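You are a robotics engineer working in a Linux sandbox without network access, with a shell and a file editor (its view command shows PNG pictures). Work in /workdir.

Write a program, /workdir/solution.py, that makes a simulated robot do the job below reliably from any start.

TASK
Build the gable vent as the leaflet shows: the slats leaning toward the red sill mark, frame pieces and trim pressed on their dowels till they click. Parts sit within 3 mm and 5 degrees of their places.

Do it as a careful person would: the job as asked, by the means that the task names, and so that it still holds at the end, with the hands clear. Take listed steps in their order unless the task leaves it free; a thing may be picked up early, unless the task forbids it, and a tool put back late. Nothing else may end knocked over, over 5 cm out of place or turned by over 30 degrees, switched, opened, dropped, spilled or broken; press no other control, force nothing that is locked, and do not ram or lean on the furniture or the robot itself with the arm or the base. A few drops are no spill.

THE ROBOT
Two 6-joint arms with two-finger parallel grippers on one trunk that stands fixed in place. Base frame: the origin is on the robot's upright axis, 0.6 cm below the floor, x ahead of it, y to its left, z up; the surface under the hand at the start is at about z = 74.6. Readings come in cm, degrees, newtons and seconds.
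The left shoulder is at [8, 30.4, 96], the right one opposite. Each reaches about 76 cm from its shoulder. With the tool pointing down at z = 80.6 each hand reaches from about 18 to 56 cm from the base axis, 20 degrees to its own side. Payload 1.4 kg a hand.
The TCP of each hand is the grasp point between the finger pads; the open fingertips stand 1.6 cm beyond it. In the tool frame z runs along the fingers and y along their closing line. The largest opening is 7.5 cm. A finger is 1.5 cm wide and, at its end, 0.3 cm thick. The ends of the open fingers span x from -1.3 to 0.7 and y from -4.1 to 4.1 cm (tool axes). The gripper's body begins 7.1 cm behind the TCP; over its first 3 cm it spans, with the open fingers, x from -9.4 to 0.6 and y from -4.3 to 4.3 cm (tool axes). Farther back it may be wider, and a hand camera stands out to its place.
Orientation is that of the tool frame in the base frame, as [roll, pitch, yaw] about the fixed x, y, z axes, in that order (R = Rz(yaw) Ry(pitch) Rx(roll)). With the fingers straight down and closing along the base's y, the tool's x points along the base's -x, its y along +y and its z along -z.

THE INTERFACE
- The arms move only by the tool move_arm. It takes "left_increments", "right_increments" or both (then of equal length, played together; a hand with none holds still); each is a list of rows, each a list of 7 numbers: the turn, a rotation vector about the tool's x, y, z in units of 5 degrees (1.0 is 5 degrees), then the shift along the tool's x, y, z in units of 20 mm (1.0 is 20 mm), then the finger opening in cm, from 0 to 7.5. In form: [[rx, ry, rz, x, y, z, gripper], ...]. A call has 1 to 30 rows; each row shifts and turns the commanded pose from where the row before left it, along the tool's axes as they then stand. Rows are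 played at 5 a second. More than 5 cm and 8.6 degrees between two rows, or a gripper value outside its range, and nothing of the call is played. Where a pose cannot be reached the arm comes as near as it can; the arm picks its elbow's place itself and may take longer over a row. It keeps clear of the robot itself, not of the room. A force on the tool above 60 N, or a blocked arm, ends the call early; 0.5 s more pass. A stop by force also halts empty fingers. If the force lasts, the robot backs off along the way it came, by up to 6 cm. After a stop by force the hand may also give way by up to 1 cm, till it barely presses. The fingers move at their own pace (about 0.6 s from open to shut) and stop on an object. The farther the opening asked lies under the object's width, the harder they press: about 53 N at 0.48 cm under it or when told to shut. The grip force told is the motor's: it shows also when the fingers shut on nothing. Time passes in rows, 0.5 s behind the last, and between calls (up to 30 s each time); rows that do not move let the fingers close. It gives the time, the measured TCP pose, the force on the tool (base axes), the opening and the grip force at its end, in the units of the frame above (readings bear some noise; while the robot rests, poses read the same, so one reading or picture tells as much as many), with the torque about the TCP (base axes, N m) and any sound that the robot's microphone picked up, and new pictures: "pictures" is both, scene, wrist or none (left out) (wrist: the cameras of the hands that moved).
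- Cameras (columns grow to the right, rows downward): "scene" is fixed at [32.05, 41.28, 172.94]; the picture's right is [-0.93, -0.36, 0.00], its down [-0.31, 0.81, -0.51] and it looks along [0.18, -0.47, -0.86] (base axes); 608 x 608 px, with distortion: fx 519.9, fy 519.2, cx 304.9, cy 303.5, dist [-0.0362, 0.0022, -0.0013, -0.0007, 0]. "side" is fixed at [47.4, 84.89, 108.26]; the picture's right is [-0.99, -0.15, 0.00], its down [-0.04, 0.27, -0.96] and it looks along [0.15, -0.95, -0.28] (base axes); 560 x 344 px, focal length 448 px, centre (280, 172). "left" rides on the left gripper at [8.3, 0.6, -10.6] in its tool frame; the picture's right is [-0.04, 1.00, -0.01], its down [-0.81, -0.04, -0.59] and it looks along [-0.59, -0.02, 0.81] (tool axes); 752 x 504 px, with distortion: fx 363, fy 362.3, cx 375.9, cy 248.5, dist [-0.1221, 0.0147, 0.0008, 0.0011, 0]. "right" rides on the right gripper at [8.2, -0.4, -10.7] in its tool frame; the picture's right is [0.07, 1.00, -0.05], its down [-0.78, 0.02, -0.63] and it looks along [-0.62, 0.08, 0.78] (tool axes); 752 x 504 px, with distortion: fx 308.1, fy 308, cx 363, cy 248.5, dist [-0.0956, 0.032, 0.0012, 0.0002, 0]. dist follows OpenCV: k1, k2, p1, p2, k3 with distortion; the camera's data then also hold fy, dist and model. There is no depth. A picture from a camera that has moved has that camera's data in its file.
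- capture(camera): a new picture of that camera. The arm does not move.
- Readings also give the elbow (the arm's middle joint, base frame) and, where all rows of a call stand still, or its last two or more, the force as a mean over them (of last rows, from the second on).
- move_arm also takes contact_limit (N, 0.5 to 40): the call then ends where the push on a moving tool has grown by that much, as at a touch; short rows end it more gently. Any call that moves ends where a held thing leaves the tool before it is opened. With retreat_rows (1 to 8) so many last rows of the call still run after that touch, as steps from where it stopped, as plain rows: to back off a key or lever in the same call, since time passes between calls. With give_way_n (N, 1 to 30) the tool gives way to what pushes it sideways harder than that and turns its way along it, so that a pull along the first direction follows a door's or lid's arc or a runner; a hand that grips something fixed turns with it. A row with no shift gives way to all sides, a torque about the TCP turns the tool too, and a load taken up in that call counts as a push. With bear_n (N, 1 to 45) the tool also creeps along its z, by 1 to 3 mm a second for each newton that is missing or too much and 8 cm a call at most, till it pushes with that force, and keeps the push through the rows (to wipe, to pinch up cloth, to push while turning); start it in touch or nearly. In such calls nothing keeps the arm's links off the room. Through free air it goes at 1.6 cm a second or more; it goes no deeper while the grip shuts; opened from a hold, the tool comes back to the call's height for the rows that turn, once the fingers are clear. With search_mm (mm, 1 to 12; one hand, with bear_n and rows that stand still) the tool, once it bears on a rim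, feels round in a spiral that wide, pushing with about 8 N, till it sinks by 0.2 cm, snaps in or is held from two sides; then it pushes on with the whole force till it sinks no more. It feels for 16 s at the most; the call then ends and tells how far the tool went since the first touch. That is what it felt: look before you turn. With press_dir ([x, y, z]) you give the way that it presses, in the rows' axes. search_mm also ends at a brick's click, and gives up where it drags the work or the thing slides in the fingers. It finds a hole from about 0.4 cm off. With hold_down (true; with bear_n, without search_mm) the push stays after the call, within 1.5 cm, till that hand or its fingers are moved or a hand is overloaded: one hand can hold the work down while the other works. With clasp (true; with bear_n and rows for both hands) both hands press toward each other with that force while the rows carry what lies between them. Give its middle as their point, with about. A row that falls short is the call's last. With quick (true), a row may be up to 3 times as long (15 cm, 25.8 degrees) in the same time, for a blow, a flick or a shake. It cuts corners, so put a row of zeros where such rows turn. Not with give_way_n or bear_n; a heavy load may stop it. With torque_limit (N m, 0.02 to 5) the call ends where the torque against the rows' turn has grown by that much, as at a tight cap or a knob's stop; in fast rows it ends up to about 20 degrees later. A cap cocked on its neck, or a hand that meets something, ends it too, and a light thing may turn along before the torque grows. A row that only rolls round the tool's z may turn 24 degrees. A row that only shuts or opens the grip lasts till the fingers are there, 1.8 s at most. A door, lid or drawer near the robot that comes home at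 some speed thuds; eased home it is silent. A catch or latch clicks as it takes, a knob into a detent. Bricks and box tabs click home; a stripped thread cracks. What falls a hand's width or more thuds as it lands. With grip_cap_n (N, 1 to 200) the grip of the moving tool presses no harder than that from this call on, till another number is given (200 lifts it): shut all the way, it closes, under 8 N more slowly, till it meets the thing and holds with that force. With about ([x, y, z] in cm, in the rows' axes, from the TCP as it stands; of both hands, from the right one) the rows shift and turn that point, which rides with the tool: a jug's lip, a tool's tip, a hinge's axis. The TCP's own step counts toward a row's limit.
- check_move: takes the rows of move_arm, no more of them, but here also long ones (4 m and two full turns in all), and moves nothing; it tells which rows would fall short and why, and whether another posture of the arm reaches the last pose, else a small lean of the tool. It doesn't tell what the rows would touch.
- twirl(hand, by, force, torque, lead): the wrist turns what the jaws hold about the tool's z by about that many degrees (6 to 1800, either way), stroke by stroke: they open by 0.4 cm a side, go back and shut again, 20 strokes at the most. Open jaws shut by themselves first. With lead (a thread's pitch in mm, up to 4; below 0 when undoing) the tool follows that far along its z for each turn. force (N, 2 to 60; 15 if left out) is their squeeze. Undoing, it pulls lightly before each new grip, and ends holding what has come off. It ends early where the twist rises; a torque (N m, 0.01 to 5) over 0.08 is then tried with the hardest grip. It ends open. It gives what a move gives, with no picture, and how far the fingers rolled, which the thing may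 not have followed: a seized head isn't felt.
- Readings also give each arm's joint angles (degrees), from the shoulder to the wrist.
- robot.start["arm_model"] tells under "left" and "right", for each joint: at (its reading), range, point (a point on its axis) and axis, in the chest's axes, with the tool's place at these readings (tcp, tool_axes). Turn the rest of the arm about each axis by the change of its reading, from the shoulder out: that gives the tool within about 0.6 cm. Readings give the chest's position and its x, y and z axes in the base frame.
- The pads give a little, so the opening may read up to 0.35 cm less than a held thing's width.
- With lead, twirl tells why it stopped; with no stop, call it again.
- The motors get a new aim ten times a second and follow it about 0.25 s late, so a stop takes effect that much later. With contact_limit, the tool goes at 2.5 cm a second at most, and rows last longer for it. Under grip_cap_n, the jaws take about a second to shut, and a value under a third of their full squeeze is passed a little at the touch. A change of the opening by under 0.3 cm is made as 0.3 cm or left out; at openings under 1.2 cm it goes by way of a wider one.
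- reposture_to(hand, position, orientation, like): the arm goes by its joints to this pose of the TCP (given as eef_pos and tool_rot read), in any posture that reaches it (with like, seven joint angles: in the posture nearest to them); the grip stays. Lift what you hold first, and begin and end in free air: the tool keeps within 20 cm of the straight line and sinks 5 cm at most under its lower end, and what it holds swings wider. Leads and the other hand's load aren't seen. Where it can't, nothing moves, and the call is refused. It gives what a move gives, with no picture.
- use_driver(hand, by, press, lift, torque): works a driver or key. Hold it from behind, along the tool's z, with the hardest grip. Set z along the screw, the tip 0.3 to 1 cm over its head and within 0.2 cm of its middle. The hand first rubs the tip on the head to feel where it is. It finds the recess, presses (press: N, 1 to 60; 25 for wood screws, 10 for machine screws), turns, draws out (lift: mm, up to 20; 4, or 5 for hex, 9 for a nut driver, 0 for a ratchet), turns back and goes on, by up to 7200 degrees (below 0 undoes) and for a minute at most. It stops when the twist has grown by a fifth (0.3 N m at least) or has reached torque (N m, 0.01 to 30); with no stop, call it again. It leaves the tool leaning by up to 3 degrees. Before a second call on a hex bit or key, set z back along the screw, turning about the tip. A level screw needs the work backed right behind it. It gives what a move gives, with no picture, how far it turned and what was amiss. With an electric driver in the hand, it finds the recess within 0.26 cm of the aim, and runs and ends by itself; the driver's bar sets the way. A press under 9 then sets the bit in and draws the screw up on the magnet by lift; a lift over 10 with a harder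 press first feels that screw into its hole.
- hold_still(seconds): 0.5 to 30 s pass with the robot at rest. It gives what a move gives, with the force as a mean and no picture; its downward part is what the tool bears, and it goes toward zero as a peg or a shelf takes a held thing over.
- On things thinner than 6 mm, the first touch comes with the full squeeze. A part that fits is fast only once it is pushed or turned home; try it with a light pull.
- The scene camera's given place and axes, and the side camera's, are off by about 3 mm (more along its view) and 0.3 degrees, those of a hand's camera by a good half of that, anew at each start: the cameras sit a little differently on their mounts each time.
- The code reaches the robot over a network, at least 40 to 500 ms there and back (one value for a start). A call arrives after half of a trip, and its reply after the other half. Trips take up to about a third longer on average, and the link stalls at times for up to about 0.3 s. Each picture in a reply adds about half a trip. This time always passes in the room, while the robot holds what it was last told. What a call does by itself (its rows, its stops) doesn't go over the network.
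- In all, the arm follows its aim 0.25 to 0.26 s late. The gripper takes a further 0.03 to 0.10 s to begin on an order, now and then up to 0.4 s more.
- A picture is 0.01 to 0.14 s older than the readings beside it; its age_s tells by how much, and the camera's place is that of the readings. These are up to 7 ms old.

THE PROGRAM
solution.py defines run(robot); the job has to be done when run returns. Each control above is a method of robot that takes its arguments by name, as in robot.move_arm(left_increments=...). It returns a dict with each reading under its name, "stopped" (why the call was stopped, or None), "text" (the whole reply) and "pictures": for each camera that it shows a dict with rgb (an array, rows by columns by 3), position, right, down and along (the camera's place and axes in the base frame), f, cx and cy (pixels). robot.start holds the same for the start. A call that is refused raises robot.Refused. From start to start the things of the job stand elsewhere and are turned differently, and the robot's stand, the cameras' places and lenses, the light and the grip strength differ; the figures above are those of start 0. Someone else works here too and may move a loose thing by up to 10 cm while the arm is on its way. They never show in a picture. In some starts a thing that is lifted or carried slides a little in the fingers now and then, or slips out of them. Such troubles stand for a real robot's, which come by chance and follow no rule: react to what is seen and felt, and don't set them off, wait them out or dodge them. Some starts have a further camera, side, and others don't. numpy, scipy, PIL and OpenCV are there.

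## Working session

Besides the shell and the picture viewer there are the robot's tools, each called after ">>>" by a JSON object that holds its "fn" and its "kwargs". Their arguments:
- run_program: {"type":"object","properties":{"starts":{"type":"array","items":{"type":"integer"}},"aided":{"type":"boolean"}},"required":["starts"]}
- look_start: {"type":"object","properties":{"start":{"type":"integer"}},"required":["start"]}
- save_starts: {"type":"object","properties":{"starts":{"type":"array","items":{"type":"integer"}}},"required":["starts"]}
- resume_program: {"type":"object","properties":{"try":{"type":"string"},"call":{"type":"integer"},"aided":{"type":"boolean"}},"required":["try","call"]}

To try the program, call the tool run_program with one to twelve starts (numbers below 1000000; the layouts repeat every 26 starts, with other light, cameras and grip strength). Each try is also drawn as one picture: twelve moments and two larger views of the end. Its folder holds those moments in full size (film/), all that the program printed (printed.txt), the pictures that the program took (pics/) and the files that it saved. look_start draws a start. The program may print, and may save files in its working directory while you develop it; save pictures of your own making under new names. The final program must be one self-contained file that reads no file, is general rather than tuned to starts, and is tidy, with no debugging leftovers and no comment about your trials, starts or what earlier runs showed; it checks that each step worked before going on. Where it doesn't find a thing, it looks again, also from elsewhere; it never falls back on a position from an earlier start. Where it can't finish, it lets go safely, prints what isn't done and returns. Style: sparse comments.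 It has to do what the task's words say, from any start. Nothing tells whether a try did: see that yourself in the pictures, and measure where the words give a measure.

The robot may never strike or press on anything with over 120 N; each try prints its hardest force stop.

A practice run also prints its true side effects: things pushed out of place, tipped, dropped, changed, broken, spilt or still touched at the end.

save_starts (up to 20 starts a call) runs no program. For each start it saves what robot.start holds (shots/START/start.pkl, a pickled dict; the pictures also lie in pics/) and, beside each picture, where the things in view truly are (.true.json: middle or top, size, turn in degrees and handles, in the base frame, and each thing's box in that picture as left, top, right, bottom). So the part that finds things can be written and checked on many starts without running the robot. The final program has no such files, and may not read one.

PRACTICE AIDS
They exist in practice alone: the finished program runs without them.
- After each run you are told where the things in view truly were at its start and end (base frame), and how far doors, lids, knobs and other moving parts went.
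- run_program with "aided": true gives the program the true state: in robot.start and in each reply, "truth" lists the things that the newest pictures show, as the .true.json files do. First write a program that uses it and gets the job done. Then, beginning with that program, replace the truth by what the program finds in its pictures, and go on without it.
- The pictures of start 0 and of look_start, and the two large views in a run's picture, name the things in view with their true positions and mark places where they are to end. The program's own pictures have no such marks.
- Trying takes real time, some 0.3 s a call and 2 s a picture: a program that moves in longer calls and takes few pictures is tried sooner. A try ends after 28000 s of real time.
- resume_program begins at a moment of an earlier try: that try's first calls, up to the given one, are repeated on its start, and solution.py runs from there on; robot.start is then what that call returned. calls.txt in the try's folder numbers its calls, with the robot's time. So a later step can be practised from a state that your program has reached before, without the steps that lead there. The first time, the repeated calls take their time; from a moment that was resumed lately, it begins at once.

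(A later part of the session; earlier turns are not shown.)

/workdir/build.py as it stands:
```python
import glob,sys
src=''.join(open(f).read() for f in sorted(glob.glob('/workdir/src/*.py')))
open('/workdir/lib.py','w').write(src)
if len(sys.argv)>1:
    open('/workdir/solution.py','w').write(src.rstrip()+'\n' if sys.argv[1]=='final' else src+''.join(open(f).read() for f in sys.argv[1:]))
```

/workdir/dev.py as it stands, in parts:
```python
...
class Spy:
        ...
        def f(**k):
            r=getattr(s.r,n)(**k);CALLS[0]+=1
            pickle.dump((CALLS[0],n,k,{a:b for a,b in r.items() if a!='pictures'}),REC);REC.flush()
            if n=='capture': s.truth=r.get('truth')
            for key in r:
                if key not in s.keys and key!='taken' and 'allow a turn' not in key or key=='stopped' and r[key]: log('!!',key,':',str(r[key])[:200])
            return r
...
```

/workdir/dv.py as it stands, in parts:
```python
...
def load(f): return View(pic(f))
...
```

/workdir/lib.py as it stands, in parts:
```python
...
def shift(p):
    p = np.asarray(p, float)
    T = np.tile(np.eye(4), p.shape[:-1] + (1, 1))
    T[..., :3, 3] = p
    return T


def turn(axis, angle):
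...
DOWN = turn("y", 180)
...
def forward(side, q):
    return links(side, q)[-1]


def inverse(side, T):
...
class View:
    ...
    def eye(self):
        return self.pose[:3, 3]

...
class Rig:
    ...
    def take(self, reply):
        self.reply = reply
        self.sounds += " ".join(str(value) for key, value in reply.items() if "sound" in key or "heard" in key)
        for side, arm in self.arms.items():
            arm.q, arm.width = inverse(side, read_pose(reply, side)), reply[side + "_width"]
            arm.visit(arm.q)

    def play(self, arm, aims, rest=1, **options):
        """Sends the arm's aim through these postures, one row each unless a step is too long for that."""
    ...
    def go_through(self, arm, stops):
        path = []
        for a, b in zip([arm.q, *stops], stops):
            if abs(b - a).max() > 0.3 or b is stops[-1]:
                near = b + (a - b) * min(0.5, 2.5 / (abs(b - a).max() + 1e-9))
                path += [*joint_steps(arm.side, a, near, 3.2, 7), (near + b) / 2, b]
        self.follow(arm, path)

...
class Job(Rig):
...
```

```bash
cd /workdir && cat src/j_job.py dev.py t_a.py
```

```text
# ---------------------------------------------------------------- the job

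SLANTS = unit(np.array([(-1, 0, 1.5), (0, 1, 1.5), (0, -1, 1.5), (1, 0, 1.5)]))


def from_all_sides(points):
    return np.repeat(points, len(SLANTS), 0), np.tile(SLANTS, (len(points), 1))


class Job(Rig):
    def __init__(self, robot):
        super().__init__(robot)
        self.steps = leaflet()

    def met(self, part, views):
        seen = np.array([view.met[part] for view in views if part in view.met]).reshape(-1, 2)
        return seen[:, 0] @ seen[:, 1] / (seen[:, 1].sum() + 5)

    def close_on(self, part, grasp):
        """Takes hold of a part that lies free or is held out by the other hand."""
        arm, giver = grasp.arm, part.parent if isinstance(part.parent, Arm) else None
        cameras = [arm.side] + ([giver.side] if giver else [])

        def tool(back):
            return part.pose @ grasp.tool @ shift(-back * Z)

        arm.opening = grasp.opening
        self.travel(arm, arm.solve(tool(grasp.depth + 3.5)))
        part.doubt(0.4, 0.08)
        if self.met(part, self.look(*cameras)) < 0.36:
            raise Mishap(f"the {part.kind} isn't where it was")
        self.glide(arm, tool(grasp.depth + 0.7))
        self.settle(arm, tool(grasp.depth + 0.7), 0.13, loose=arm.pose[:3, 2], tries=3)
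        self.glide(arm, tool(0), 0.7)
        if self.settle(arm, tool(0), 0.15, tries=2) > 0.6:
            self.glide(arm, tool(grasp.depth + 3.5))
            raise Mishap(f"the fingers didn't get round the {part.kind}")
        pose = part.pose
        self.grip(arm, 0)
        if not -0.5 < arm.width - grasp.width < 1.5:
            self.grip(arm, grasp.opening)
            self.glide(arm, tool(grasp.depth + 3.5))
            raise Mishap(f"missed the {part.kind}")
        skew = apart(grasp.tool, grasp.squared)[1]
        offset = (inv(arm.pose) @ pose @ grasp.tool)[:3, 3] * (1, 0, 1)
        part.put(arm.pose @ shift(offset) @ inv(grasp.squared), np.array((0.7, 2, 0.7)) + skew / 4,
                 np.array((0.15, 0.1, 0.15)) + skew / 60, arm, arm.pose)
        arm.held = part
        if giver:
            giver.held = None
            self.grip(giver, giver.width + 2.5)
            self.withdraw(giver, -giver.pose[:3, 2], 6)

    def withdraw(self, arm, direction, distance):
        """Moves straight out, then bends toward the shoulder as far as the reach demands."""
        home = unit((shoulder(arm.side) - arm.pose[:3, 3]) * (1, 1, 0))
        share = np.linspace(0, 1, int(distance / 1.2) + 3)[1:, None]
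        paths = [arm.solve(shift(part * distance * (share * direction + share ** 2 * bend * home)) @ arm.pose)
                 for part in (1, 0.6, 0.3) for bend in (0, 0.2, 0.5, 1)]
        self.follow(arm, next((p for p in paths if slack(p).min() > min(0, slack(arm.q) - 1)), paths[-1]))

    def lift(self, arm):
        self.withdraw(arm, Z, 7)

    def bring_frame(self):
        frame = self.world.frame
        for _ in range(4):
            grasp, way = self.planner.frame_move(self.steps)
            if grasp is None:
                return
            arm = grasp.arm
            self.close_on(frame, grasp)
            goal = shift((self.world.table + frame.shape.half[2] - way[-1, 2, 3]) * Z) @ way[-1]
            stops = [frame.pose, *way, goal]
            self.follow(arm, arm.solve(np.vstack([line(a, b, 1.2, 4) for a, b in zip(stops, stops[1:])]) @ inv(frame.local)))
            self.grip(arm, grasp.opening)
            arm.held = None
            frame.put(goal, (0.02, 0.02, 3), (0.7, 0.7, 0.02))
            self.withdraw(arm, unit(Z - arm.pose[:3, 2]), 9)
            self.look(arm.side)

    def pass_over(self, giver, seat):
        part = giver.held
        _, pose, grasp = self.planner.handover(giver, part, seat, inv(part.local)[None], giver.width, np.zeros(1))
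        if grasp.cost >= NO:
            raise Mishap(f"no way to hand the {part.kind} over")
        self.travel(giver, giver.solve(pose @ inv(part.local)))
        part.doubt((0.5, 3, 0.5), (0.2, 0.05, 0.2), giver.pose)
        self.look(giver.side)
        self.close_on(part, grasp)
        self.park(giver)
        return grasp.arm

    def fetch(self, part, seat):
        grasp = self.planner.first_grasp(part, seat)
        if grasp is None or grasp.cost >= NO:
            raise Mishap(f"no grasp on the {part.kind}")
        arm = grasp.arm
        self.close_on(part, grasp)
        self.lift(arm)
        for _ in range(3):
            if self.planner.seatings(arm, part, seat, inv(part.local)[None])[0][0] < 14:
                break
            self.look(arm.side)
            arm = self.pass_over(arm, seat)
        return arm

    def mount(self, arm, seat):
        world, part, helper = self.world, arm.held, self.world.other(arm)
        half, grip = part.shape.half, inv(part.local)[None]
        flips = self.planner.seatings(arm, part, seat, grip)[1]
        early = self.planner.room_at_seat(part, seat, grip, flips)[1][0]
        up = world.seat_pose(seat)[:3, 2]
        lean = np.radians(LEAN)
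        entry = world.size * (JAMB[2] / np.cos(lean) + SLAT[2] + SLAT[0] * np.tan(lean) if part.kind == "slat" else DOWEL_HEIGHT)
        ends = np.array([(0, -0.75, -1), (0, 0.75, -1)]) * half

        def goal(height):
            return world.seat_pose(seat) @ shift(height * Z) @ part.shape.flips[flips[0]]

        def tool(height):
            return goal(height) @ inv(part.local)

        self.park(helper)
        self.travel(arm, arm.solve(tool(entry + 2.5)))
        spots = grid((-1, 1), (-1, -0.5, 0.5, 1), (-1, 1))
        self.watch(helper, apply(goal(entry), spots * half), unit(spots * (1, 0.2, 0) @ goal(0)[:3, :3].T + 0.8 * Z))
        part.doubt((0.3, 2.5, 0.3), (0.2, 0.03, 0.2), arm.pose)
        world.frame.doubt((0, 0, 0.3), (0.1, 0.1, 0))
        self.look(arm.side, helper.side)
        self.glide(arm, tool(entry + 0.45))
        for _ in range(2):
            self.settle(arm, tool(entry + 0.45), 0.07, apply(part.local, ends), up)
            self.look(arm.side, helper.side)
        self.settle(arm, tool(entry + 0.45), 0.06, apply(part.local, ends), up)
        self.insert(arm, seat, goal, entry, early, ends)


import pickle,time,os
np.set_printoptions(precision=2,suppress=True,linewidth=200)
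REC=open('rec.pkl','wb');LOG=open('log.txt','w');DEPTH_=[0];CALLS=[0];T0=time.time()
def log(*a): print(f'{CALLS[0]:3d}'+' '*DEPTH_[0],*a,file=LOG,flush=True)
def brief(a):
    if isinstance(a,Arm): return a.side[0].upper()
    if isinstance(a,Body): return f'{a.kind}@{np.round(a.middle).astype(int) if a.local is not None else None}'
    if isinstance(a,Seat): return '>'+a.name
    if isinstance(a,Grasp): return f'G({a.arm.side[0]} c{a.cost:.1f} {a.x.round(1)})'
    if isinstance(a,(float,np.floating)): return f'{a:.2f}'
    if isinstance(a,(bool,np.bool_,str)): return str(a)
    if isinstance(a,tuple): return ' '.join(map(brief,a))
    return ''
def trace(cls,*names):
    for n in names:
        if not hasattr(cls,n): continue
        def w(self,*a,_f=getattr(cls,n),_n=n,**k):
            if cls is Job: log(_n,brief(a))
            DEPTH_[0]+=1;t=time.process_time()
            try: r=_f(self,*a,**k)
            except Mishap as e:
                if not hasattr(e,'told'): log('MISHAP',e);e.told=1
                raise
            finally: DEPTH_[0]-=1
            if cls is not Job: log(_n,brief(a),'->',brief(r),f'{time.process_time()-t:.1f}s')
            return r
        setattr(cls,n,w)
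_gi=Grasp.__init__
def gi(self,arm,handle,x,cost): _gi(self,arm,handle,x,cost);self.x=x
Grasp.__init__=gi
def overlay(v,things):
    im=v.rgb[...,::-1].copy();cv2.drawContours(im,cv2.findContours(v.blocked,1,1)[0],-1,(120,0,0),1)
    for t in things:
        col={'left jamb':(255,0,0),'right jamb':(0,0,255),'rail':(255,0,255),'slat':(0,255,0),'frame':(255,255,0),'board':(0,255,255)}.get(t.kind,(255,100,0))
        for p in v.project(outline(v,t,[o for o in things if o is not t],6)[0]): cv2.circle(im,tuple(np.rint(p*16).astype(int).tolist()),9,col,-1,cv2.LINE_AA,4)
    return im
_st=World.study;os.makedirs('ov',exist_ok=True)
def st(self,v):
    p0=v.camera.pose;b0={b:inv(p0)@b.pose for b in self.known()};_st(self,v);n=v.arm.side[0] if v.arm else 's'
    log('see',n,' '.join(f'{b.kind[:2]}{q*100:.0f}/{c:.0f}' for b,(q,c) in v.met.items() if c>60 or q<.45 or isinstance(b.parent,Arm)),*[f'hand{between(np.eye(4),inv(b0[b])@inv(v.pose)@b.pose)}' for b in v.met if isinstance(b.parent,Arm)])
    cv2.imwrite(f'ov/{CALLS[0]:03d}{n}.jpg',overlay(v,[b.at(b.pose) for b in self.known()]));return v
World.study=st
class Spy:
    def __init__(s,robot): s.r=robot;s.start=robot.start;s.Refused=robot.Refused;s.truth=robot.start.get('truth');s.keys=set(robot.start)|{'left_mean force','right_mean force'}
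    def __getattr__(s,n):
        if n[0]=='_': raise AttributeError(n)
        def f(**k):
            r=getattr(s.r,n)(**k);CALLS[0]+=1
            pickle.dump((CALLS[0],n,k,{a:b for a,b in r.items() if a!='pictures'}),REC);REC.flush()
            if n=='capture': s.truth=r.get('truth')
            for key in r:
                if key not in s.keys and key!='taken' and 'allow a turn' not in key or key=='stopped' and r[key]: log('!!',key,':',str(r[key])[:200])
            return r
        return f
trace(Planner,'first_grasp','frame_move')
trace(Job,*[n for n in vars(Job) if n[0]!='_' and n not in('met','withdraw','lift')])
def true_of(job,kind,near):
    N={'screened back frame':'frame','cedar slat':'slat','frame rail':'rail'}
    T=[t for t in job.robot.truth or [] if N.get(t['name'],t['name'])==kind]
    t=min(T,key=lambda t:norm(np.array(t['centre'])-near),default=None)
    return t and (t['centre'],t['yaw'],t['tilt'])
def checkpoint(job,name):
    r,job.robot=job.robot,None;pickle.dump(job,open(f'ck_{CALLS[0]}.pkl','wb'));job.robot=r;log('CHECKPOINT',name)
def stub_survey(job):
    import sys;sys.path.insert(0,'/workdir');import dv
    w=job.world;job.park();job.robot.capture(camera='scene')
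    for t in dv.from_truth(job.robot.truth)[0]:
        b=[b for b in w.bodies if b.kind==t.kind and b.local is None][0];b.put(t.pose,(.5+t.tilt,.5+t.tilt,.5),.06)
    for b in [w.frame]+w.boards: w.lay_flat(b)
    c=np.vstack([apply(b.pose,CORNERS*b.shape.half) for b in w.boards]);w.edge=np.array([1,0,c[:,0].min()-1])
    job.look('scene')
    for a in job.arms.values():
        seen=0
        for k in range(2):
            seen=job.watch(a,*from_all_sides(grid(range(30,72,8),np.arange(-6,50,8)*SIDE[a.side]-4,[77])),seen);job.look(a.side)
        job.park(a)
def insert(self,arm,seat,goal,entry,early,ends):
    part=arm.held;w=self.world;up=goal(0)[:3,2];helper=w.other(arm)
    def say(t): log(t,apply(inv(goal(0))@part.pose,ends)[0]-ends[0],apply(inv(goal(0))@part.pose,ends)[1]-ends[1],self.reply[arm.side+'_contact_force'])
    tool=lambda h:goal(h)@inv(part.local)
    say('above')
    self.glide(arm,tool(entry-1.0),.3);say('in');self.look(arm.side,helper.side);say('seen')
    if part.kind=='slat':
        self.glide(arm,tool(early+.1),.6);say('down')
    else:
        for f in (5,12,20,28,36):
            q=arm.solve(tool(0));self.sounds=''
            self.play(arm,np.linspace(arm.aim,q+arm.droop+arm.give(q,-f*up,part.middle),4)[1:],2);say(f'press {f}')
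            if 'click' in self.reply['text']: log([l for l in self.reply['text'].split('\n') if 'click' in l])
        self.play(arm,np.linspace(arm.aim,q+arm.droop,4)[1:],1)
    self.look(arm.side,helper.side);say('seen')
    self.grip(arm,arm.width+.9);arm.held=None;part.put(part.pose,1,.15,w.frame);w.frame.doubt((0,0,.5),(.2,.2,0))
    self.withdraw(arm,up,6);self.look(arm.side,helper.side);say('end');log('truth',true_of(self,part.kind,part.middle),true_of(self,'frame',part.middle))
    seat.part=part
Job.insert=insert
def run(robot):
    job=Job(Spy(robot));stub_survey(job);w=job.world
    job.bring_frame();log('frame',w.frame.middle,true_of(job,'frame',0))
    for seats in job.steps:
        for seat in seats:
            part=min((p for p in w.parts if p.kind==seat.kind and p.parent is None),key=lambda p:p.middle[0])
            job.mount(job.fetch(part,seat),seat)
    job.park()
    for rows in ([[0,0,1.5,0,0,0,7.5]]*20,[[0,0,-1.5,0,0,0,7.5]]*8):
        job.take(job.robot.move_arm(left_increments=rows));log(job.arms['left'].q)
```

View /workdir/start0/pics/000_scene.png

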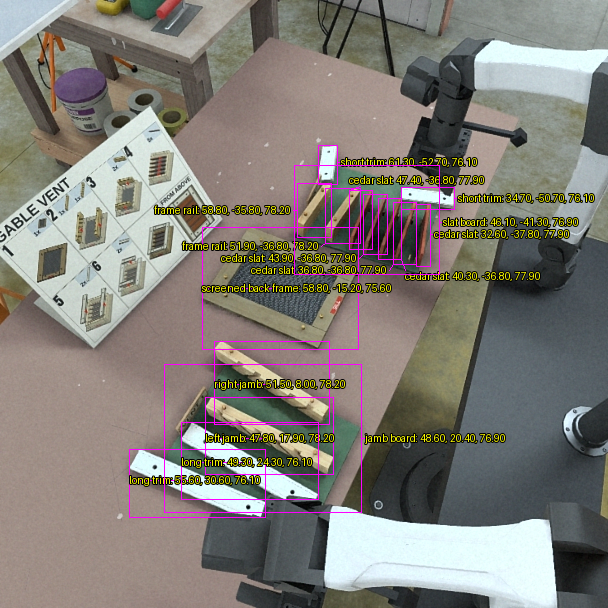

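```bash
cd /workdir && cat dv.py mont.py && cat runs/014_start18/log.txt | cut -c1-220 && ls runs/014_start18 runs/014_start18/ov
```

```text
import os;os.environ['OPENBLAS_NUM_THREADS']='1'
import json,pickle,glob,time
from lib import *
from scipy.optimize import least_squares
from mont import mont
np.set_printoptions(precision=2,suppress=True,linewidth=170)
def pic(f):
    c=json.load(open(f+'.json'));c['rgb']=cv2.imread(f+'.png')[...,::-1].copy();return c
def load(f): return View(pic(f))
def draw(v,things,others=(),k=1,crop=False,sp=5,mask=True):
    im=v.rgb[...,::-1].copy()
    if mask: im[v.blocked>0]=im[v.blocked>0]//2+np.uint8([70,0,0])
    im=cv2.resize(im,None,fx=k,fy=k,interpolation=cv2.INTER_CUBIC);al=[]
    for i,t in enumerate(things):
        uv=(v.project(outline(v,t,[o for o in (*things,*others) if o is not t],sp/k)[0])+.5)*k-.5;al+=list(uv)
        col={'left jamb':(255,0,0),'right jamb':(0,0,255),'rail':(255,0,255),'slat':(0,255,0),'frame':(255,255,0),'board':(0,255,255),'sign':(0,255,255)}.get(t.kind,(255,100,0))
        for p in uv: cv2.circle(im,tuple(np.rint(p*16).astype(int)),12,col,-1,cv2.LINE_AA,4)
    if crop and al:
        a=np.maximum(np.min(al,0)-20,0).astype(int);b=(np.max(al,0)+20).astype(int);im=im[a[1]:b[1],a[0]:b[0]]
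    return im
NAMES={'screened back frame':'frame','cedar slat':'slat','frame rail':'rail','slat board':'board','jamb board':'board'}
def from_truth(T,s=None):
    if s is None: s=[t for t in T if t['name'][:3]=='scr'][0]['size'][1]/28
    S={k:v.scaled(s) for k,v in SHAPES.items()};out=[]
    for t in T:
        k=NAMES.get(t['name'],t['name'])
        if k not in S: continue
        P=shift(t['centre'])@turn('z',t['yaw']+(90 if k in('rail','slat','short trim') else 0))
        if t['tilt']<45:
            if k in('frame','rail','left jamb','right jamb'): P=P@shift((0,0,-.51*s))
            if k=='board': P=P@shift((0,0,-1.95*s))@turn('z',180*(P[0,1]<0))
        th=Thing(k,S[k],P);th.tilt=t['tilt'];out.append(th)
    return out,s
def rec(d):
    f=open(d+'/rec.pkl','rb');out=[]
    while 1:
        try: out.append(pickle.load(f))
        except Exception: return out
import sys,cv2,numpy as np,os
def mont(files,out,cols=2,scale=1.0):
    ims=[]
    for f in files:
        im=cv2.imread(f) if isinstance(f,str) else f.copy()
        im=cv2.resize(im,None,fx=scale,fy=scale,interpolation=cv2.INTER_AREA if scale<1 else cv2.INTER_CUBIC)
        if isinstance(f,str): cv2.putText(im,os.path.basename(f)[:-4],(4,14),0,.5,(0,255,255),1)
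        ims.append(im)
    H=max(i.shape[0] for i in ims);W=max(i.shape[1] for i in ims);n=-(-len(ims)//cols)
    M=np.zeros((H*n,W*cols,3),np.uint8)
    for k,i in enumerate(ims): M[k//cols*H:k//cols*H+i.shape[0],k%cols*W:k%cols*W+i.shape[1]]=i
    cv2.imwrite(out,M)
if __name__=='__main__': mont(sys.argv[3:],'/workdir/v/m.png',int(sys.argv[1]),float(sys.argv[2]))
  5 see s bo29/86 bo40/88 le73/71 lo65/67 lo47/61 fr73/168
  8 see l fr76/301 ri77/178 le84/147 bo71/126 lo59/112 lo80/69
 11 see l fr70/227 le69/183 bo77/115 ri88/75
 15 see r bo72/103 sh85/75 fr79/69 sh54/69 ra82/67 sl86/64
 18 see r fr75/265 le84/97 bo37/92 sl72/83 bo78/80 sl86/79 sl88/77 sl87/75 ri80/76 sl85/73 ra86/62
 20 bring_frame 
 20  frame_move  -> G(l c4.2 [-1.   0.1 -0.2  0.6  0.9  0.   0. ])  2.0s
 20  close_on frame@[53  3 75] G(l c4.2 [-1.   0.1 -0.2  0.6  0.9  0.   0. ])
 23   see l fr69/210 ra80/68
 32  see l fr72/219
 32  frame_move  ->   0.7s
 32 frame [43.59  4.07 75.04] ([43.6, 4.1, 75.6], -99.0, 0)
 32 fetch left jamb@[44 25 78] >left jamb
 32  first_grasp left jamb@[44 25 78] >left jamb -> G(l c12.2 [ -0.2   2.4 -47.4   2.    0.5  -0.    0. ]) 0.8s
 32  close_on left jamb@[44 25 78] G(l c12.2 [ -0.2   2.4 -47.4   2.    0.5  -0.    0. ])
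 35   see l ri60/228 fr63/210 le79/103 lo77/99 lo61/97 bo72/69
 44  see l ri83/169 fr74/109 lo77/93 lo61/88 le73/57 hand[-0.15 -0.31  0.33  0.04 -0.16 -0.07]
 44  pass_over L >left jamb
 47   see l bo81/78 sl70/77 sl69/71 le79/55 hand[ 2.13  0.33 -0.31 -0.03  0.13 -0.05]
 47   close_on left jamb@[ 44 -11  86] G(r c7.4 [-0.5 -3.3 29.1  2.7  1.   0.   0. ])
 51    see r fr76/123 sl91/77 bo78/113 le77/155 sl83/101 sl79/95 hand[-0.32 -0.53 -0.12  0.39 -0.44 -0.44]
 51    see l bo78/77 sl67/77 sl67/71 le62/52 sh42/13 hand[-0.38  0.14  0.11 -0.04  0.01  0.11]
 59 mount R >left jamb
 65  see r ri84/298 fr70/212 bo39/96 bo75/86 lo39/62 le90/65 hand[ 0.51  0.04 -0.02  0.07 -0.07 -0.13]
 65  see l fr60/223 le85/140 bo88/61 sh33/18 hand[ 0.81  0.41 -0.12  0.02  0.14 -0.19]
 75  see r ri84/267 fr75/193 le92/95 bo75/91 bo36/70 lo42/15 hand[ 0.01  0.1  -0.01 -0.   -0.    0.02]
 75  see l fr63/210 le84/136 sh35/18 hand[-0.07  0.05  0.03 -0.01  0.02 -0.02]
 84  see r ri84/274 fr73/194 le91/96 bo77/90 bo34/71 lo43/18 hand[-0.02  0.01 -0.04  0.   -0.    0.01]
 84  see l fr64/208 le84/137 sh37/18 hand[-0.02  0.01  0.02 -0.    0.02 -0.01]
 90  above [-0.09 -0.11  1.55] [-0.11 -0.11  1.57] [1.4, 1.5, -2.5]
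 91  in [-0.31  0.16  0.97] [-0.27  0.16  1.07] [0.8, 4.3, 2.7]
 94  see r ri84/288 fr74/196 le91/94 bo76/88 bo23/27 lo42/22 hand[ 0.   -0.01 -0.02 -0.   -0.    0.  ]
 94  see l fr65/211 le84/138 sh34/18 hand[-0.01  0.02  0.02 -0.01  0.01  0.  ]
 94  seen [-0.43  0.02  1.08] [-0.46  0.02  1.17] [0.7, 3.4, 2.5]
 95  press 5 [-0.43 -0.16  0.85] [-0.52 -0.16  0.8 ] [0.4, 2.5, 8.6]
 96  press 12 [-0.38 -0.28  0.63] [-0.5  -0.28  0.44] [-0.4, 1.4, 15.5]
 97  press 20 [-0.08 -0.51  0.24] [-0.22 -0.51 -0.14] [-0.6, -1.4, 23.2]
 98  press 28 [ 0.15 -0.76 -0.45] [-0.06 -0.77 -1.  ] [0.1, 3.0, 32.3]
 99  !! stopped : stopped in row 5 (right hand): the arm was blocked; the commanded pose is now the measured one
 99  !! stops so far : 1
 99  !! stopped in row 5 (right hand) : the arm was blocked; the commanded pose is now the measured one
 99  MISHAP the right arm was stopped: stopped in row 5 (right hand): the arm was blocked; the commanded pose is now the measured one
runs/014_start18:
calls.txt
film
film.png
log.txt
ov
pics
printed.txt
rec.pkl
solution.py

runs/014_start18/ov:
005s.jpg
008l.jpg
011l.jpg
015r.jpg
018r.jpg
023l.jpg
032l.jpg
035l.jpg
044l.jpg
047l.jpg
051l.jpg
051r.jpg
065l.jpg
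065r.jpg
075l.jpg
075r.jpg
084l.jpg
084r.jpg
094l.jpg
094r.jpg
```

```bash
cd /workdir && cat > t_f.py <<'EOF'
import pickle
def run(robot):
    job=Job(robot);arm=job.arms['right'];rng=np.random.default_rng(1);out=[]
    for place,tilt in (((42,-8,88),20),((36,-20,88),0)):
        q=inverse('right',shift(place)@turn('z',20)@turn('y',-tilt)@DOWN)
        job.go_through(arm,[q]);c=arm.aim.copy()
        for k in range(130):
            s=(0,.1,.25,.6)[k//10%4] if k<80 else .3
            d=rng.normal(size=6)*s*(1,2,1.2,1.2,1.2,1.2)-(arm.aim-c)*.1*(s>0)
            if k>=80: d*=np.eye(6)[(k-80)//10]*2
            job.play(arm,[arm.aim+d],1)
            a=arm.q.copy()
            if k%5==0: job.take(robot.hold_still(seconds=1.5))
            out.append((arm.aim.copy(),a,arm.q.copy(),job.reply['right_joint angles'],job.reply['right_contact_force']))
    pickle.dump(out,open('f.pkl','wb'))
    for rows in ([[0,0,0,-1.5,0,0,7.5]]*20,[[0,0,0,1.5,0,0,7.5]]*8):
        job.take(job.robot.move_arm(left_increments=rows));print(job.reply['left_eef_pos'],job.reply['text'][:600])
EOF
python3 build.py t_f.py
```

```text
(no output)
```

>>> {"fn": "run_program", "kwargs": {"starts": [18], "aided": true}}

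```text
start 18: the program ran to its end; ended at 382 s after 316 calls; force stops 0; side effects: none; picture: runs/015_start18/film.png
truly, at the start (base frame, cm): screened back frame middle [53.1, 2.8, 75.6], turned -98.0 degrees; cedar slat middle [34.5, -24.4, 78.0], turned 94.0 degrees; cedar slat middle [38.2, -24.2, 78.0], turned 94.0 degrees; cedar slat middle [42.0, -23.9, 78.0], turned 94.0 degrees; cedar slat middle [45.8, -23.7, 78.0], turned 94.0 degrees; cedar slat middle [49.6, -23.4, 78.0], turned 94.0 degrees; left jamb middle [43.6, 24.8, 78.4], turned 90.0 degrees; right jamb middle [44.4, 29.1, 78.4], turned 87.0 degrees; frame rail middle [54.5, -25.1, 78.4], turned 83.0 degrees; frame rail middle [61.0, -23.1, 78.4], turned 92.0 degrees; long trim middle [46.1, 44.6, 76.1], turned 83.0 degrees; long trim middle [44.7, 36.6, 76.1], turned 85.0 degrees; short trim middle [47.7, -40.0, 76.1], turned -2.0 degrees; short trim middle [60.3, -39.0, 76.1], turned 78.0 degrees; jamb board middle [45.4, 33.9, 76.9], turned -97.0 degrees; slat board middle [48.5, -28.3, 76.9], turned -86.0 degrees
truly, at the end (base frame, cm): screened back frame middle [53.1, 2.8, 75.6], turned -98.0 degrees; cedar slat middle [34.5, -24.4, 78.0], turned 94.0 degrees; cedar slat middle [38.2, -24.2, 78.0], turned 94.0 degrees; cedar slat middle [42.0, -23.9, 78.0], turned 94.0 degrees; cedar slat middle [45.8, -23.7, 78.0], turned 94.0 degrees; cedar slat middle [49.6, -23.4, 78.0], turned 94.0 degrees; left jamb middle [43.6, 24.8, 78.4], turned 90.0 degrees; right jamb middle [44.4, 29.1, 78.4], turned 87.0 degrees; frame rail middle [54.5, -25.1, 78.4], turned 83.0 degrees; frame rail middle [61.0, -23.1, 78.4], turned 92.0 degrees; long trim middle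 [46.1, 44.6, 76.1], turned 83.0 degrees; long trim middle [44.7, 36.6, 76.1], turned 85.0 degrees; short trim middle [47.7, -40.0, 76.1], turned -2.0 degrees; short trim middle [60.3, -39.0, 76.1], turned 78.0 degrees; slat board middle [48.5, -28.3, 76.9], turned -86.0 degrees; jamb board middle [45.4, 33.9, 76.9], turned -97.0 degrees
[42.64, 9.65, 96.62] time_s: 380.1
left_eef_pos: [42.64, 9.65, 96.62]
left_tool_rot: [-179.3, 2.5, -179.8]
left_contact_force: [-6.8, 2.7, -1.3]
left_wrist_torque: [0.0, -0.01, 0.09]
left_width: 7.51
left_gripper_force: 0.1
left_joint angles: [26.5, 43.4, 0.0, 47.5, 86.6, 90.5, 26.7]
left_elbow: [24.0, 21.0, 115.2]
left hand out of reach, approached as far as the arm can: row 4 (row 4: joint 4 at its end (1 is at the shoulder); short by 1.7 cm and 0.0 degrees)
right_eef_pos: [36.79, -20.11, 88.43]
right_tool_rot: [179.3, 2.1, -155.3]
right_contact_force: [-1.1, -0.6, 0.5]
right_wrist_torque: [0.02, 0.04, -0.01]
ri
[18.4, 10.01, 95.85] time_s: 382.2
left_eef_pos: [18.4, 10.01, 95.85]
left_tool_rot: [179.9, 0.3, 179.8]
left_contact_force: [4.7, -3.9, 2.8]
left_wrist_torque: [0.05, 0.08, -0.09]
left_width: 7.51
left_gripper_force: 0.0
left_joint angles: [50.2, -2.2, 0.0, 111.6, 70.5, 90.3, 50.0]
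left_elbow: [6.61, 29.22, 122.4]
right_eef_pos: [36.78, -20.09, 88.43]
right_tool_rot: [179.3, 2.1, -155.3]
right_contact_force: [-0.9, 0.0, 0.1]
right_wrist_torque: [0.07, 0.02, 0.02]
right_width: 7.51
right_gripper_force: 0.0
right_joint angles: [18.2, 22.0, 0.0, 99.9, 56.0, 89.1, -6.5]
right_elbow: [17.29, -26.3, 120.51]
left joints
```

```bash
cd /workdir && cat > t1.py <<'EOF'
from dv import *
d=sorted(glob.glob('runs/*'))[-1];o=pickle.load(open(d+'/f.pkl','rb'))
A,Q,Q2=[np.array([r[k] for r in o]) for k in range(3)]
for k in list(range(0,50))+list(range(80,110)): print(k,A[k]-A[0],Q[k]-A[0],abs(Q2[k]-Q[k]).max().round(2))
EOF
python3 t1.py
```

```text
0 [0. 0. 0. 0. 0. 0.] [-0.19 -0.6   0.6   0.65  0.46  0.22] 0.0
1 [0. 0. 0. 0. 0. 0.] [-0.19 -0.6   0.6   0.65  0.46  0.22] 0.0
2 [0. 0. 0. 0. 0. 0.] [-0.19 -0.6   0.6   0.65  0.46  0.22] 0.0
3 [0. 0. 0. 0. 0. 0.] [-0.19 -0.6   0.6   0.65  0.46  0.22] 0.0
4 [0. 0. 0. 0. 0. 0.] [-0.19 -0.6   0.6   0.65  0.46  0.22] 0.0
5 [0. 0. 0. 0. 0. 0.] [-0.19 -0.6   0.6   0.65  0.46  0.22] 0.0
6 [0. 0. 0. 0. 0. 0.] [-0.19 -0.6   0.6   0.65  0.46  0.22] 0.0
7 [0. 0. 0. 0. 0. 0.] [-0.19 -0.6   0.6   0.65  0.46  0.22] 0.0
8 [0. 0. 0. 0. 0. 0.] [-0.19 -0.6   0.6   0.65  0.46  0.22] 0.0
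9 [0. 0. 0. 0. 0. 0.] [-0.19 -0.6   0.6   0.65  0.46  0.22] 0.0
10 [ 0.01  0.05 -0.12 -0.13  0.02 -0.06] [-0.21 -0.47  0.39  0.62  0.45  0.24] 0.0
11 [ 0.03  0.2  -0.3  -0.09  0.17 -0.09] [-0.18 -0.37  0.19  0.52  0.49  0.22] 0.0
12 [-0.06  0.33 -0.24  0.03  0.11 -0.26] [-0.18 -0.31  0.22  0.47  0.3  -0.06] 0.0
13 [-0.06  0.21 -0.13  0.05 -0.1  -0.37] [-0.16 -0.31  0.18  0.5   0.29 -0.07] 0.0
14 [ 0.03  0.32 -0.19  0.04 -0.03 -0.28] [-0.15 -0.32  0.21  0.39  0.27 -0.08] 0.0
15 [ 0.12  0.34 -0.18  0.01  0.1  -0.52] [-0.05 -0.34  0.28  0.33  0.33 -0.17] 0.0
16 [ 0.09  0.32 -0.34  0.05  0.01 -0.37] [-0.06 -0.36  0.27  0.36  0.3  -0.25] 0.0
17 [ 0.07  0.42 -0.16  0.09 -0.1  -0.51] [-0.02 -0.34  0.25  0.16  0.25 -0.28] 0.0
18 [ 0.24  0.35 -0.22  0.1  -0.11 -0.36] [-0.02 -0.35  0.28  0.16  0.25 -0.28] 0.0
19 [ 0.22  0.32 -0.29  0.14 -0.22 -0.24] [ 0.06 -0.33  0.21  0.23  0.09 -0.17] 0.0
20 [ 0.58 -0.47 -1.    0.31  0.56 -0.52] [ 0.47 -0.29 -0.43  0.22  0.09 -0.32] 0.0
21 [ 0.21 -0.13 -1.15  0.13  0.4  -0.31] [ 0.19 -0.34 -0.63  0.13  0.26 -0.22] 0.0
22 [ 0.08  0.02 -1.09 -0.14  0.27 -0.56] [ 0.13 -0.31 -0.64  0.13  0.17 -0.45] 0.0
23 [ 0.08 -0.54 -1.31  0.31  0.22 -0.52] [ 0.2  -0.34 -0.67  0.19  0.18 -0.42] 0.0
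24 [ 0.2  -0.7  -1.24  0.41  0.29 -0.82] [ 0.24 -0.35 -0.84  0.26  0.15 -0.44] 0.0
25 [ 0.39 -0.92 -1.44  0.1   0.14 -0.25] [ 0.27 -0.44 -0.98  0.08  0.16 -0.16] 0.0
26 [ 0.05 -0.75 -1.93  0.09  0.4  -0.29] [ 0.13 -0.43 -1.36  0.05  0.16 -0.19] 0.0
27 [-0.11 -0.56 -1.53  0.28  0.95 -0.2 ] [ 0.12 -0.39 -1.42  0.12  0.34 -0.27] 0.0
28 [-0.25 -0.57 -1.4   0.28  0.84 -0.13] [-0.06 -0.41 -1.36  0.06  0.47 -0.2 ] 0.0
29 [-0.64 -0.1  -1.43 -0.1   0.95  0.28] [-0.42 -0.32 -1.44  0.06  0.43 -0.05] 0.0
30 [-0.28  0.11 -1.96  1.98  1.49 -0.57] [-0.33 -0.34 -1.38  1.32  1.07 -0.23] 0.02
31 [-0.72  0.2  -2.88  1.9   1.01  0.37] [-0.46 -0.4  -1.95  1.38  0.94  0.3 ] 0.0
32 [-0.07 -3.07 -2.57  0.55  1.71  0.45] [-0.13 -1.75 -2.22  1.22  1.11  0.23] 0.0
33 [ 0.27 -4.04 -0.99  1.95  0.77  0.68] [ 0.06 -3.13 -1.41  1.51  0.96  0.26] 0.0
34 [-0.16 -3.67 -1.8   3.1  -0.    0.4 ] [-0.12 -3.09 -1.44  2.23  0.32  0.28] 0.0
35 [ 0.15 -4.08 -1.8   2.38 -0.1  -0.49] [-0.01 -3.24 -1.45  2.18  0.36  0.01] 0.0
36 [-0.13 -3.92 -1.86  2.19 -0.3   0.11] [-0.03 -3.13 -1.61  2.33 -0.06 -0.08] 0.0
37 [-0.31 -3.69 -2.15  1.59 -1.18  0.47] [-0.15 -3.16 -1.64  2.2  -0.69  0.24] 0.0
38 [-0.96 -4.22 -1.68  1.72 -1.35 -1.03] [-0.36 -3.26 -1.63  2.19 -1.14 -0.76] 0.0
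39 [-0.61 -3.48 -2.53  2.1  -1.72 -1.74] [-0.4  -3.21 -2.19  2.25 -1.35 -1.42] 0.0
40 [-0.61 -3.48 -2.53  2.1  -1.72 -1.74] [-0.4  -3.21 -2.19  2.25 -1.35 -1.42] 0.0
41 [-0.61 -3.48 -2.53  2.1  -1.72 -1.74] [-0.4  -3.21 -2.19  2.25 -1.35 -1.42] 0.0
42 [-0.61 -3.48 -2.53  2.1  -1.72 -1.74] [-0.4  -3.21 -2.19  2.25 -1.35 -1.42] 0.0
43 [-0.61 -3.48 -2.53  2.1  -1.72 -1.74] [-0.4  -3.21 -2.19  2.25 -1.35 -1.42] 0.0
44 [-0.61 -3.48 -2.53  2.1  -1.72 -1.74] [-0.4  -3.21 -2.19  2.25 -1.35 -1.42] 0.0
45 [-0.61 -3.48 -2.53  2.1  -1.72 -1.74] [-0.4  -3.21 -2.19  2.25 -1.35 -1.42] 0.0
46 [-0.61 -3.48 -2.53  2.1  -1.72 -1.74] [-0.4  -3.21 -2.19  2.25 -1.35 -1.42] 0.0
47 [-0.61 -3.48 -2.53  2.1  -1.72 -1.74] [-0.4  -3.21 -2.19  2.25 -1.35 -1.42] 0.0
48 [-0.61 -3.48 -2.53  2.1  -1.72 -1.74] [-0.4  -3.21 -2.19  2.25 -1.35 -1.42] 0.0
49 [-0.61 -3.48 -2.53  2.1  -1.72 -1.74] [-0.4  -3.21 -2.19  2.25 -1.35 -1.42] 0.0
80 [ 1.36  2.75 -0.76  0.36  2.55 -0.63] [ 1.61  2.07 -0.99  0.31  2.28 -0.32] 0.02
81 [ 1.69  2.75 -0.76  0.36  2.55 -0.63] [ 1.83  2.05 -1.03  0.38  2.22 -0.52] 0.0
82 [ 2.02  2.75 -0.76  0.36  2.55 -0.63] [ 1.88  2.09 -0.95  0.23  2.33 -0.48] 0.0
83 [ 1.75  2.75 -0.76  0.36  2.55 -0.63] [ 1.75  2.05 -0.9   0.24  2.31 -0.54] 0.0
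84 [ 0.68  2.75 -0.76  0.36  2.55 -0.63] [ 1.15  2.06 -0.82  0.26  2.23 -0.55] 0.0
85 [-0.24  2.75 -0.76  0.36  2.55 -0.63] [ 0.11  2.17 -0.9   0.42  2.25 -0.62] 0.0
86 [ 0.29  2.75 -0.76  0.36  2.55 -0.63] [ 0.4   2.11 -0.8   0.29  2.2  -0.7 ] 0.0
87 [-0.72  2.75 -0.76  0.36  2.55 -0.63] [-0.18  2.18 -0.92  0.46  2.15 -0.63] 0.0
88 [-1.47  2.75 -0.76  0.36  2.55 -0.63] [-0.94  2.17 -0.88  0.43  2.17 -0.57] 0.0
89 [-1.01  2.75 -0.76  0.36  2.55 -0.63] [-0.8   2.14 -0.87  0.43  2.23 -0.71] 0.0
90 [-1.01  3.38 -0.76  0.36  2.55 -0.63] [-0.85  2.46 -0.84  0.37  2.31 -0.67] 0.0
91 [-1.01  1.4  -0.76  0.36  2.55 -0.63] [-0.87  2.37 -0.88  0.4   2.29 -0.66] 0.0
92 [-1.01 -0.68 -0.76  0.36  2.55 -0.63] [-0.87  0.22 -0.8   0.32  2.27 -0.68] 0.0
93 [-1.01 -0.26 -0.76  0.36  2.55 -0.63] [-0.88  0.26 -0.77  0.25  2.27 -0.68] 0.0
94 [-1.01 -0.11 -0.76  0.36  2.55 -0.63] [-0.86  0.26 -0.76  0.24  2.27 -0.69] 0.0
95 [-1.01  2.17 -0.76  0.36  2.55 -0.63] [-0.75  1.7  -0.85  0.44  2.22 -0.72] 0.07
96 [-1.01  0.24 -0.76  0.36  2.55 -0.63] [-0.94  1.54 -0.89  0.52  2.33 -0.63] 0.0
97 [-1.01 -0.14 -0.76  0.36  2.55 -0.63] [-0.88  0.9  -0.9   0.56  2.28 -0.64] 0.0
98 [-1.01 -0.   -0.76  0.36  2.55 -0.63] [-0.87  0.92 -0.91  0.55  2.28 -0.65] 0.0
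99 [-1.01 -0.56 -0.76  0.36  2.55 -0.63] [-0.9   0.38 -0.89  0.46  2.23 -0.67] 0.0
100 [-1.01 -0.56  0.76  0.36  2.55 -0.63] [-0.98  0.32  0.37  0.47  2.34 -0.6 ] 0.05
101 [-1.01 -0.56 -0.41  0.36  2.55 -0.63] [-0.93  0.25  0.4   0.42  2.3  -0.63] 0.0
102 [-1.01 -0.56 -0.24  0.36  2.55 -0.63] [-0.91  0.25  0.34  0.47  2.3  -0.66] 0.0
103 [-1.01 -0.56  1.05  0.36  2.55 -0.63] [-0.85  0.28  0.56  0.54  2.24 -0.74] 0.0
104 [-1.01 -0.56  0.6   0.36  2.55 -0.63] [-0.88  0.29  0.53  0.57  2.26 -0.7 ] 0.0
105 [-1.01 -0.56 -0.87  0.36  2.55 -0.63] [-0.83  0.03 -0.06  0.18  2.24 -0.76] 0.0
106 [-1.01 -0.56 -0.22  0.36  2.55 -0.63] [-0.75  0.05 -0.04  0.17  2.15 -0.73] 0.0
107 [-1.01 -0.56 -0.7   0.36  2.55 -0.63] [-0.84  0.03 -0.03  0.16  2.25 -0.75] 0.0
108 [-1.01 -0.56 -0.44  0.36  2.55 -0.63] [-0.83  0.03 -0.07  0.2   2.24 -0.76] 0.0
109 [-1.01 -0.56 -1.38  0.36  2.55 -0.63] [-0.85 -0.   -0.46  0.2   2.26 -0.71] 0.0
```

```bash
cd /workdir && cat > t1.py <<'EOF'
from dv import *
d=sorted(glob.glob('runs/*'))[-1];o=pickle.load(open(d+'/f.pkl','rb'))
A,Q,Q2,J=[np.array([r[k] for r in o]) for k in range(4)]
Jq=np.c_[J[:,0],J[:,1],J[:,3]-90,J[:,4]-90,J[:,5]-90,J[:,6]]
for k in range(6):
    s=np.sign(np.corrcoef(Jq[:130,k],Q2[:130,k])[0,1]);print(k,'read diff sd',np.std(Jq[:130,k]*s-Q2[:130,k]).round(3))
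for sl in (slice(10,130),slice(140,260)):
  for j in range(6):
    a,q=A[sl,j],Q2[sl,j]
    def model(p,a=a,q=q):
        b,k,off=p;z=a[0]+np.clip(q[0]-off-a[0],-b,b);out=[]
        for x in a:
            z=np.clip(z,x-b,x+b);out.append(z+k*(x-z)+off)
        return np.array(out)-q
    r=min((least_squares(model,[b,.1,0]) for b in (.2,.4,.8)),key=lambda r:r.cost);e=r.fun
    print(j,r.x,'sd',e.std().round(3),'diff sd',np.diff(e).std().round(3), 'lag1',np.corrcoef(e[1:],e[:-1])[0,1].round(2),'lag5',np.corrcoef(e[5:],e[:-5])[0,1].round(2))
P=forward('right',Q2)[:,:3,3];PA=forward('right',A)[:,:3,3]
print(np.c_[np.diff(PA[10:30],axis=0),np.diff(P[10:30],axis=0)])
EOF
python3 t1.py
```

```text
0 read diff sd 0.033
1 read diff sd 0.045
2 read diff sd 0.063
3 read diff sd 0.062
4 read diff sd 0.052
5 read diff sd 0.054
0 [0.52 0.4  0.11] sd 0.067 diff sd 0.073 lag1 0.41 lag5 -0.01
1 [0.9  0.18 0.05] sd 0.16 diff sd 0.127 lag1 0.68 lag5 0.37
2 [0.4  0.28 0.17] sd 0.153 diff sd 0.154 lag1 0.49 lag5 0.12
3 [ 0.66  0.38 -0.07] sd 0.176 diff sd 0.14 lag1 0.68 lag5 0.28
4 [ 0.58  0.18 -0.11] sd 0.084 diff sd 0.094 lag1 0.37 lag5 -0.16
5 [ 0.37  0.62 -0.04] sd 0.173 diff sd 0.123 lag1 0.75 lag5 0.54
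0 [0.44 0.53 0.19] sd 0.085 diff sd 0.083 lag1 0.52 lag5 0.33
1 [0.66 0.07 0.23] sd 0.155 diff sd 0.12 lag1 0.7 lag5 0.32
2 [0.42 0.15 0.12] sd 0.117 diff sd 0.112 lag1 0.54 lag5 0.2
3 [ 0.65  0.24 -0.15] sd 0.136 diff sd 0.121 lag1 0.59 lag5 0.13
4 [0.68 0.35 0.  ] sd 0.129 diff sd 0.096 lag1 0.71 lag5 0.33
5 [ 0.29  0.22 -0.07] sd 0.176 diff sd 0.111 lag1 0.8 lag5 0.61
[[ 0.02  0.09 -0.02  0.1   0.11  0.04]
 [-0.05 -0.11 -0.13  0.02 -0.03 -0.05]
 [-0.02 -0.08  0.03 -0.    0.01  0.01]
 [-0.03  0.08 -0.05  0.03  0.02  0.  ]
 [-0.05  0.11 -0.02 -0.06  0.08 -0.01]
 [ 0.09 -0.01  0.09  0.   -0.01  0.01]
 [-0.09 -0.1  -0.16  0.07  0.06  0.01]
 [-0.02  0.11  0.08 -0.01 -0.    0.  ]
 [ 0.05 -0.04  0.05  0.    0.    0.01]
 [ 0.09  0.67  0.9   0.13  0.46  0.29]
 [ 0.27 -0.23 -0.15  0.22 -0.06  0.14]
 [ 0.11 -0.06 -0.12  0.03 -0.04 -0.01]
 [ 0.01 -0.02  0.48 -0.03  0.04  0.03]
 [-0.11  0.08  0.07  0.04  0.05  0.08]
 [ 0.18  0.18  0.29  0.13  0.09  0.15]
 [ 0.3  -0.02  0.13  0.24  0.03  0.19]
 [-0.29 -0.14 -0.36 -0.03  0.04 -0.01]
 [ 0.01 -0.16 -0.06  0.05 -0.09 -0.01]
 [ 0.25 -0.2  -0.29  0.18 -0.24 -0.02]]
```

```bash
cd /workdir && for d in runs/009_start{0,1,2,3,4,5,6,7,8,9,10,11} runs/014_start18; do echo $d $(stat -c %y $d/solution.py | cut -c12-19) $(ls -tr $d/pics | head -1) $(stat -c %y $d/pics/$(ls -tr $d/pics | head -1) | cut -c12-19) $(stat -c %y $d/film.png | cut -c12-19) $(ls $d/pics/*.png | wc -l) $(tail -1 $d/calls.txt | cut -c1-50); done; nproc; free -g | head -2
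```

```text
runs/009_start0 14:07:31 040_left.png 00:00:00 00:00:00 18 32 64.1 s capture
runs/009_start1 14:08:12 029_right.png 00:00:00 00:00:00 15 25 43.0 s move_arm
runs/009_start2 14:07:30 030_right.png 00:00:00 00:00:00 15 25 46.8 s move_arm
runs/009_start3 14:07:49 031_right.png 00:00:00 00:00:00 15 25 49.6 s move_arm
runs/009_start4 14:08:00 031_right.png 00:00:00 00:00:00 15 25 48.9 s move_arm
runs/009_start5 14:07:30 031_right.png 00:00:00 00:00:00 15 25 45.8 s move_arm
runs/009_start6 14:08:09 030_right.png 00:00:00 00:00:00 15 25 48.0 s move_arm
runs/009_start7 14:07:35 031_right.png 00:00:00 00:00:00 15 25 53.7 s move_arm
runs/009_start8 14:07:53 030_right.png 00:00:00 00:00:00 15 25 49.6 s move_arm
runs/009_start9 14:08:21 030_right.png 00:00:00 00:00:00 15 25 46.5 s move_arm
runs/009_start10 14:07:51 031_right.png 00:00:00 00:00:00 15 25 54.1 s move_arm
runs/009_start11 14:08:19 030_right.png 00:00:00 00:00:00 15 25 45.3 s move_arm
runs/014_start18 14:29:01 117_left.png 00:00:00 00:00:00 25 99 166.6 s move_arm
2
               total        used        free      shared  buff/cache   available
Mem:               3           0           3           0           0           3
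```

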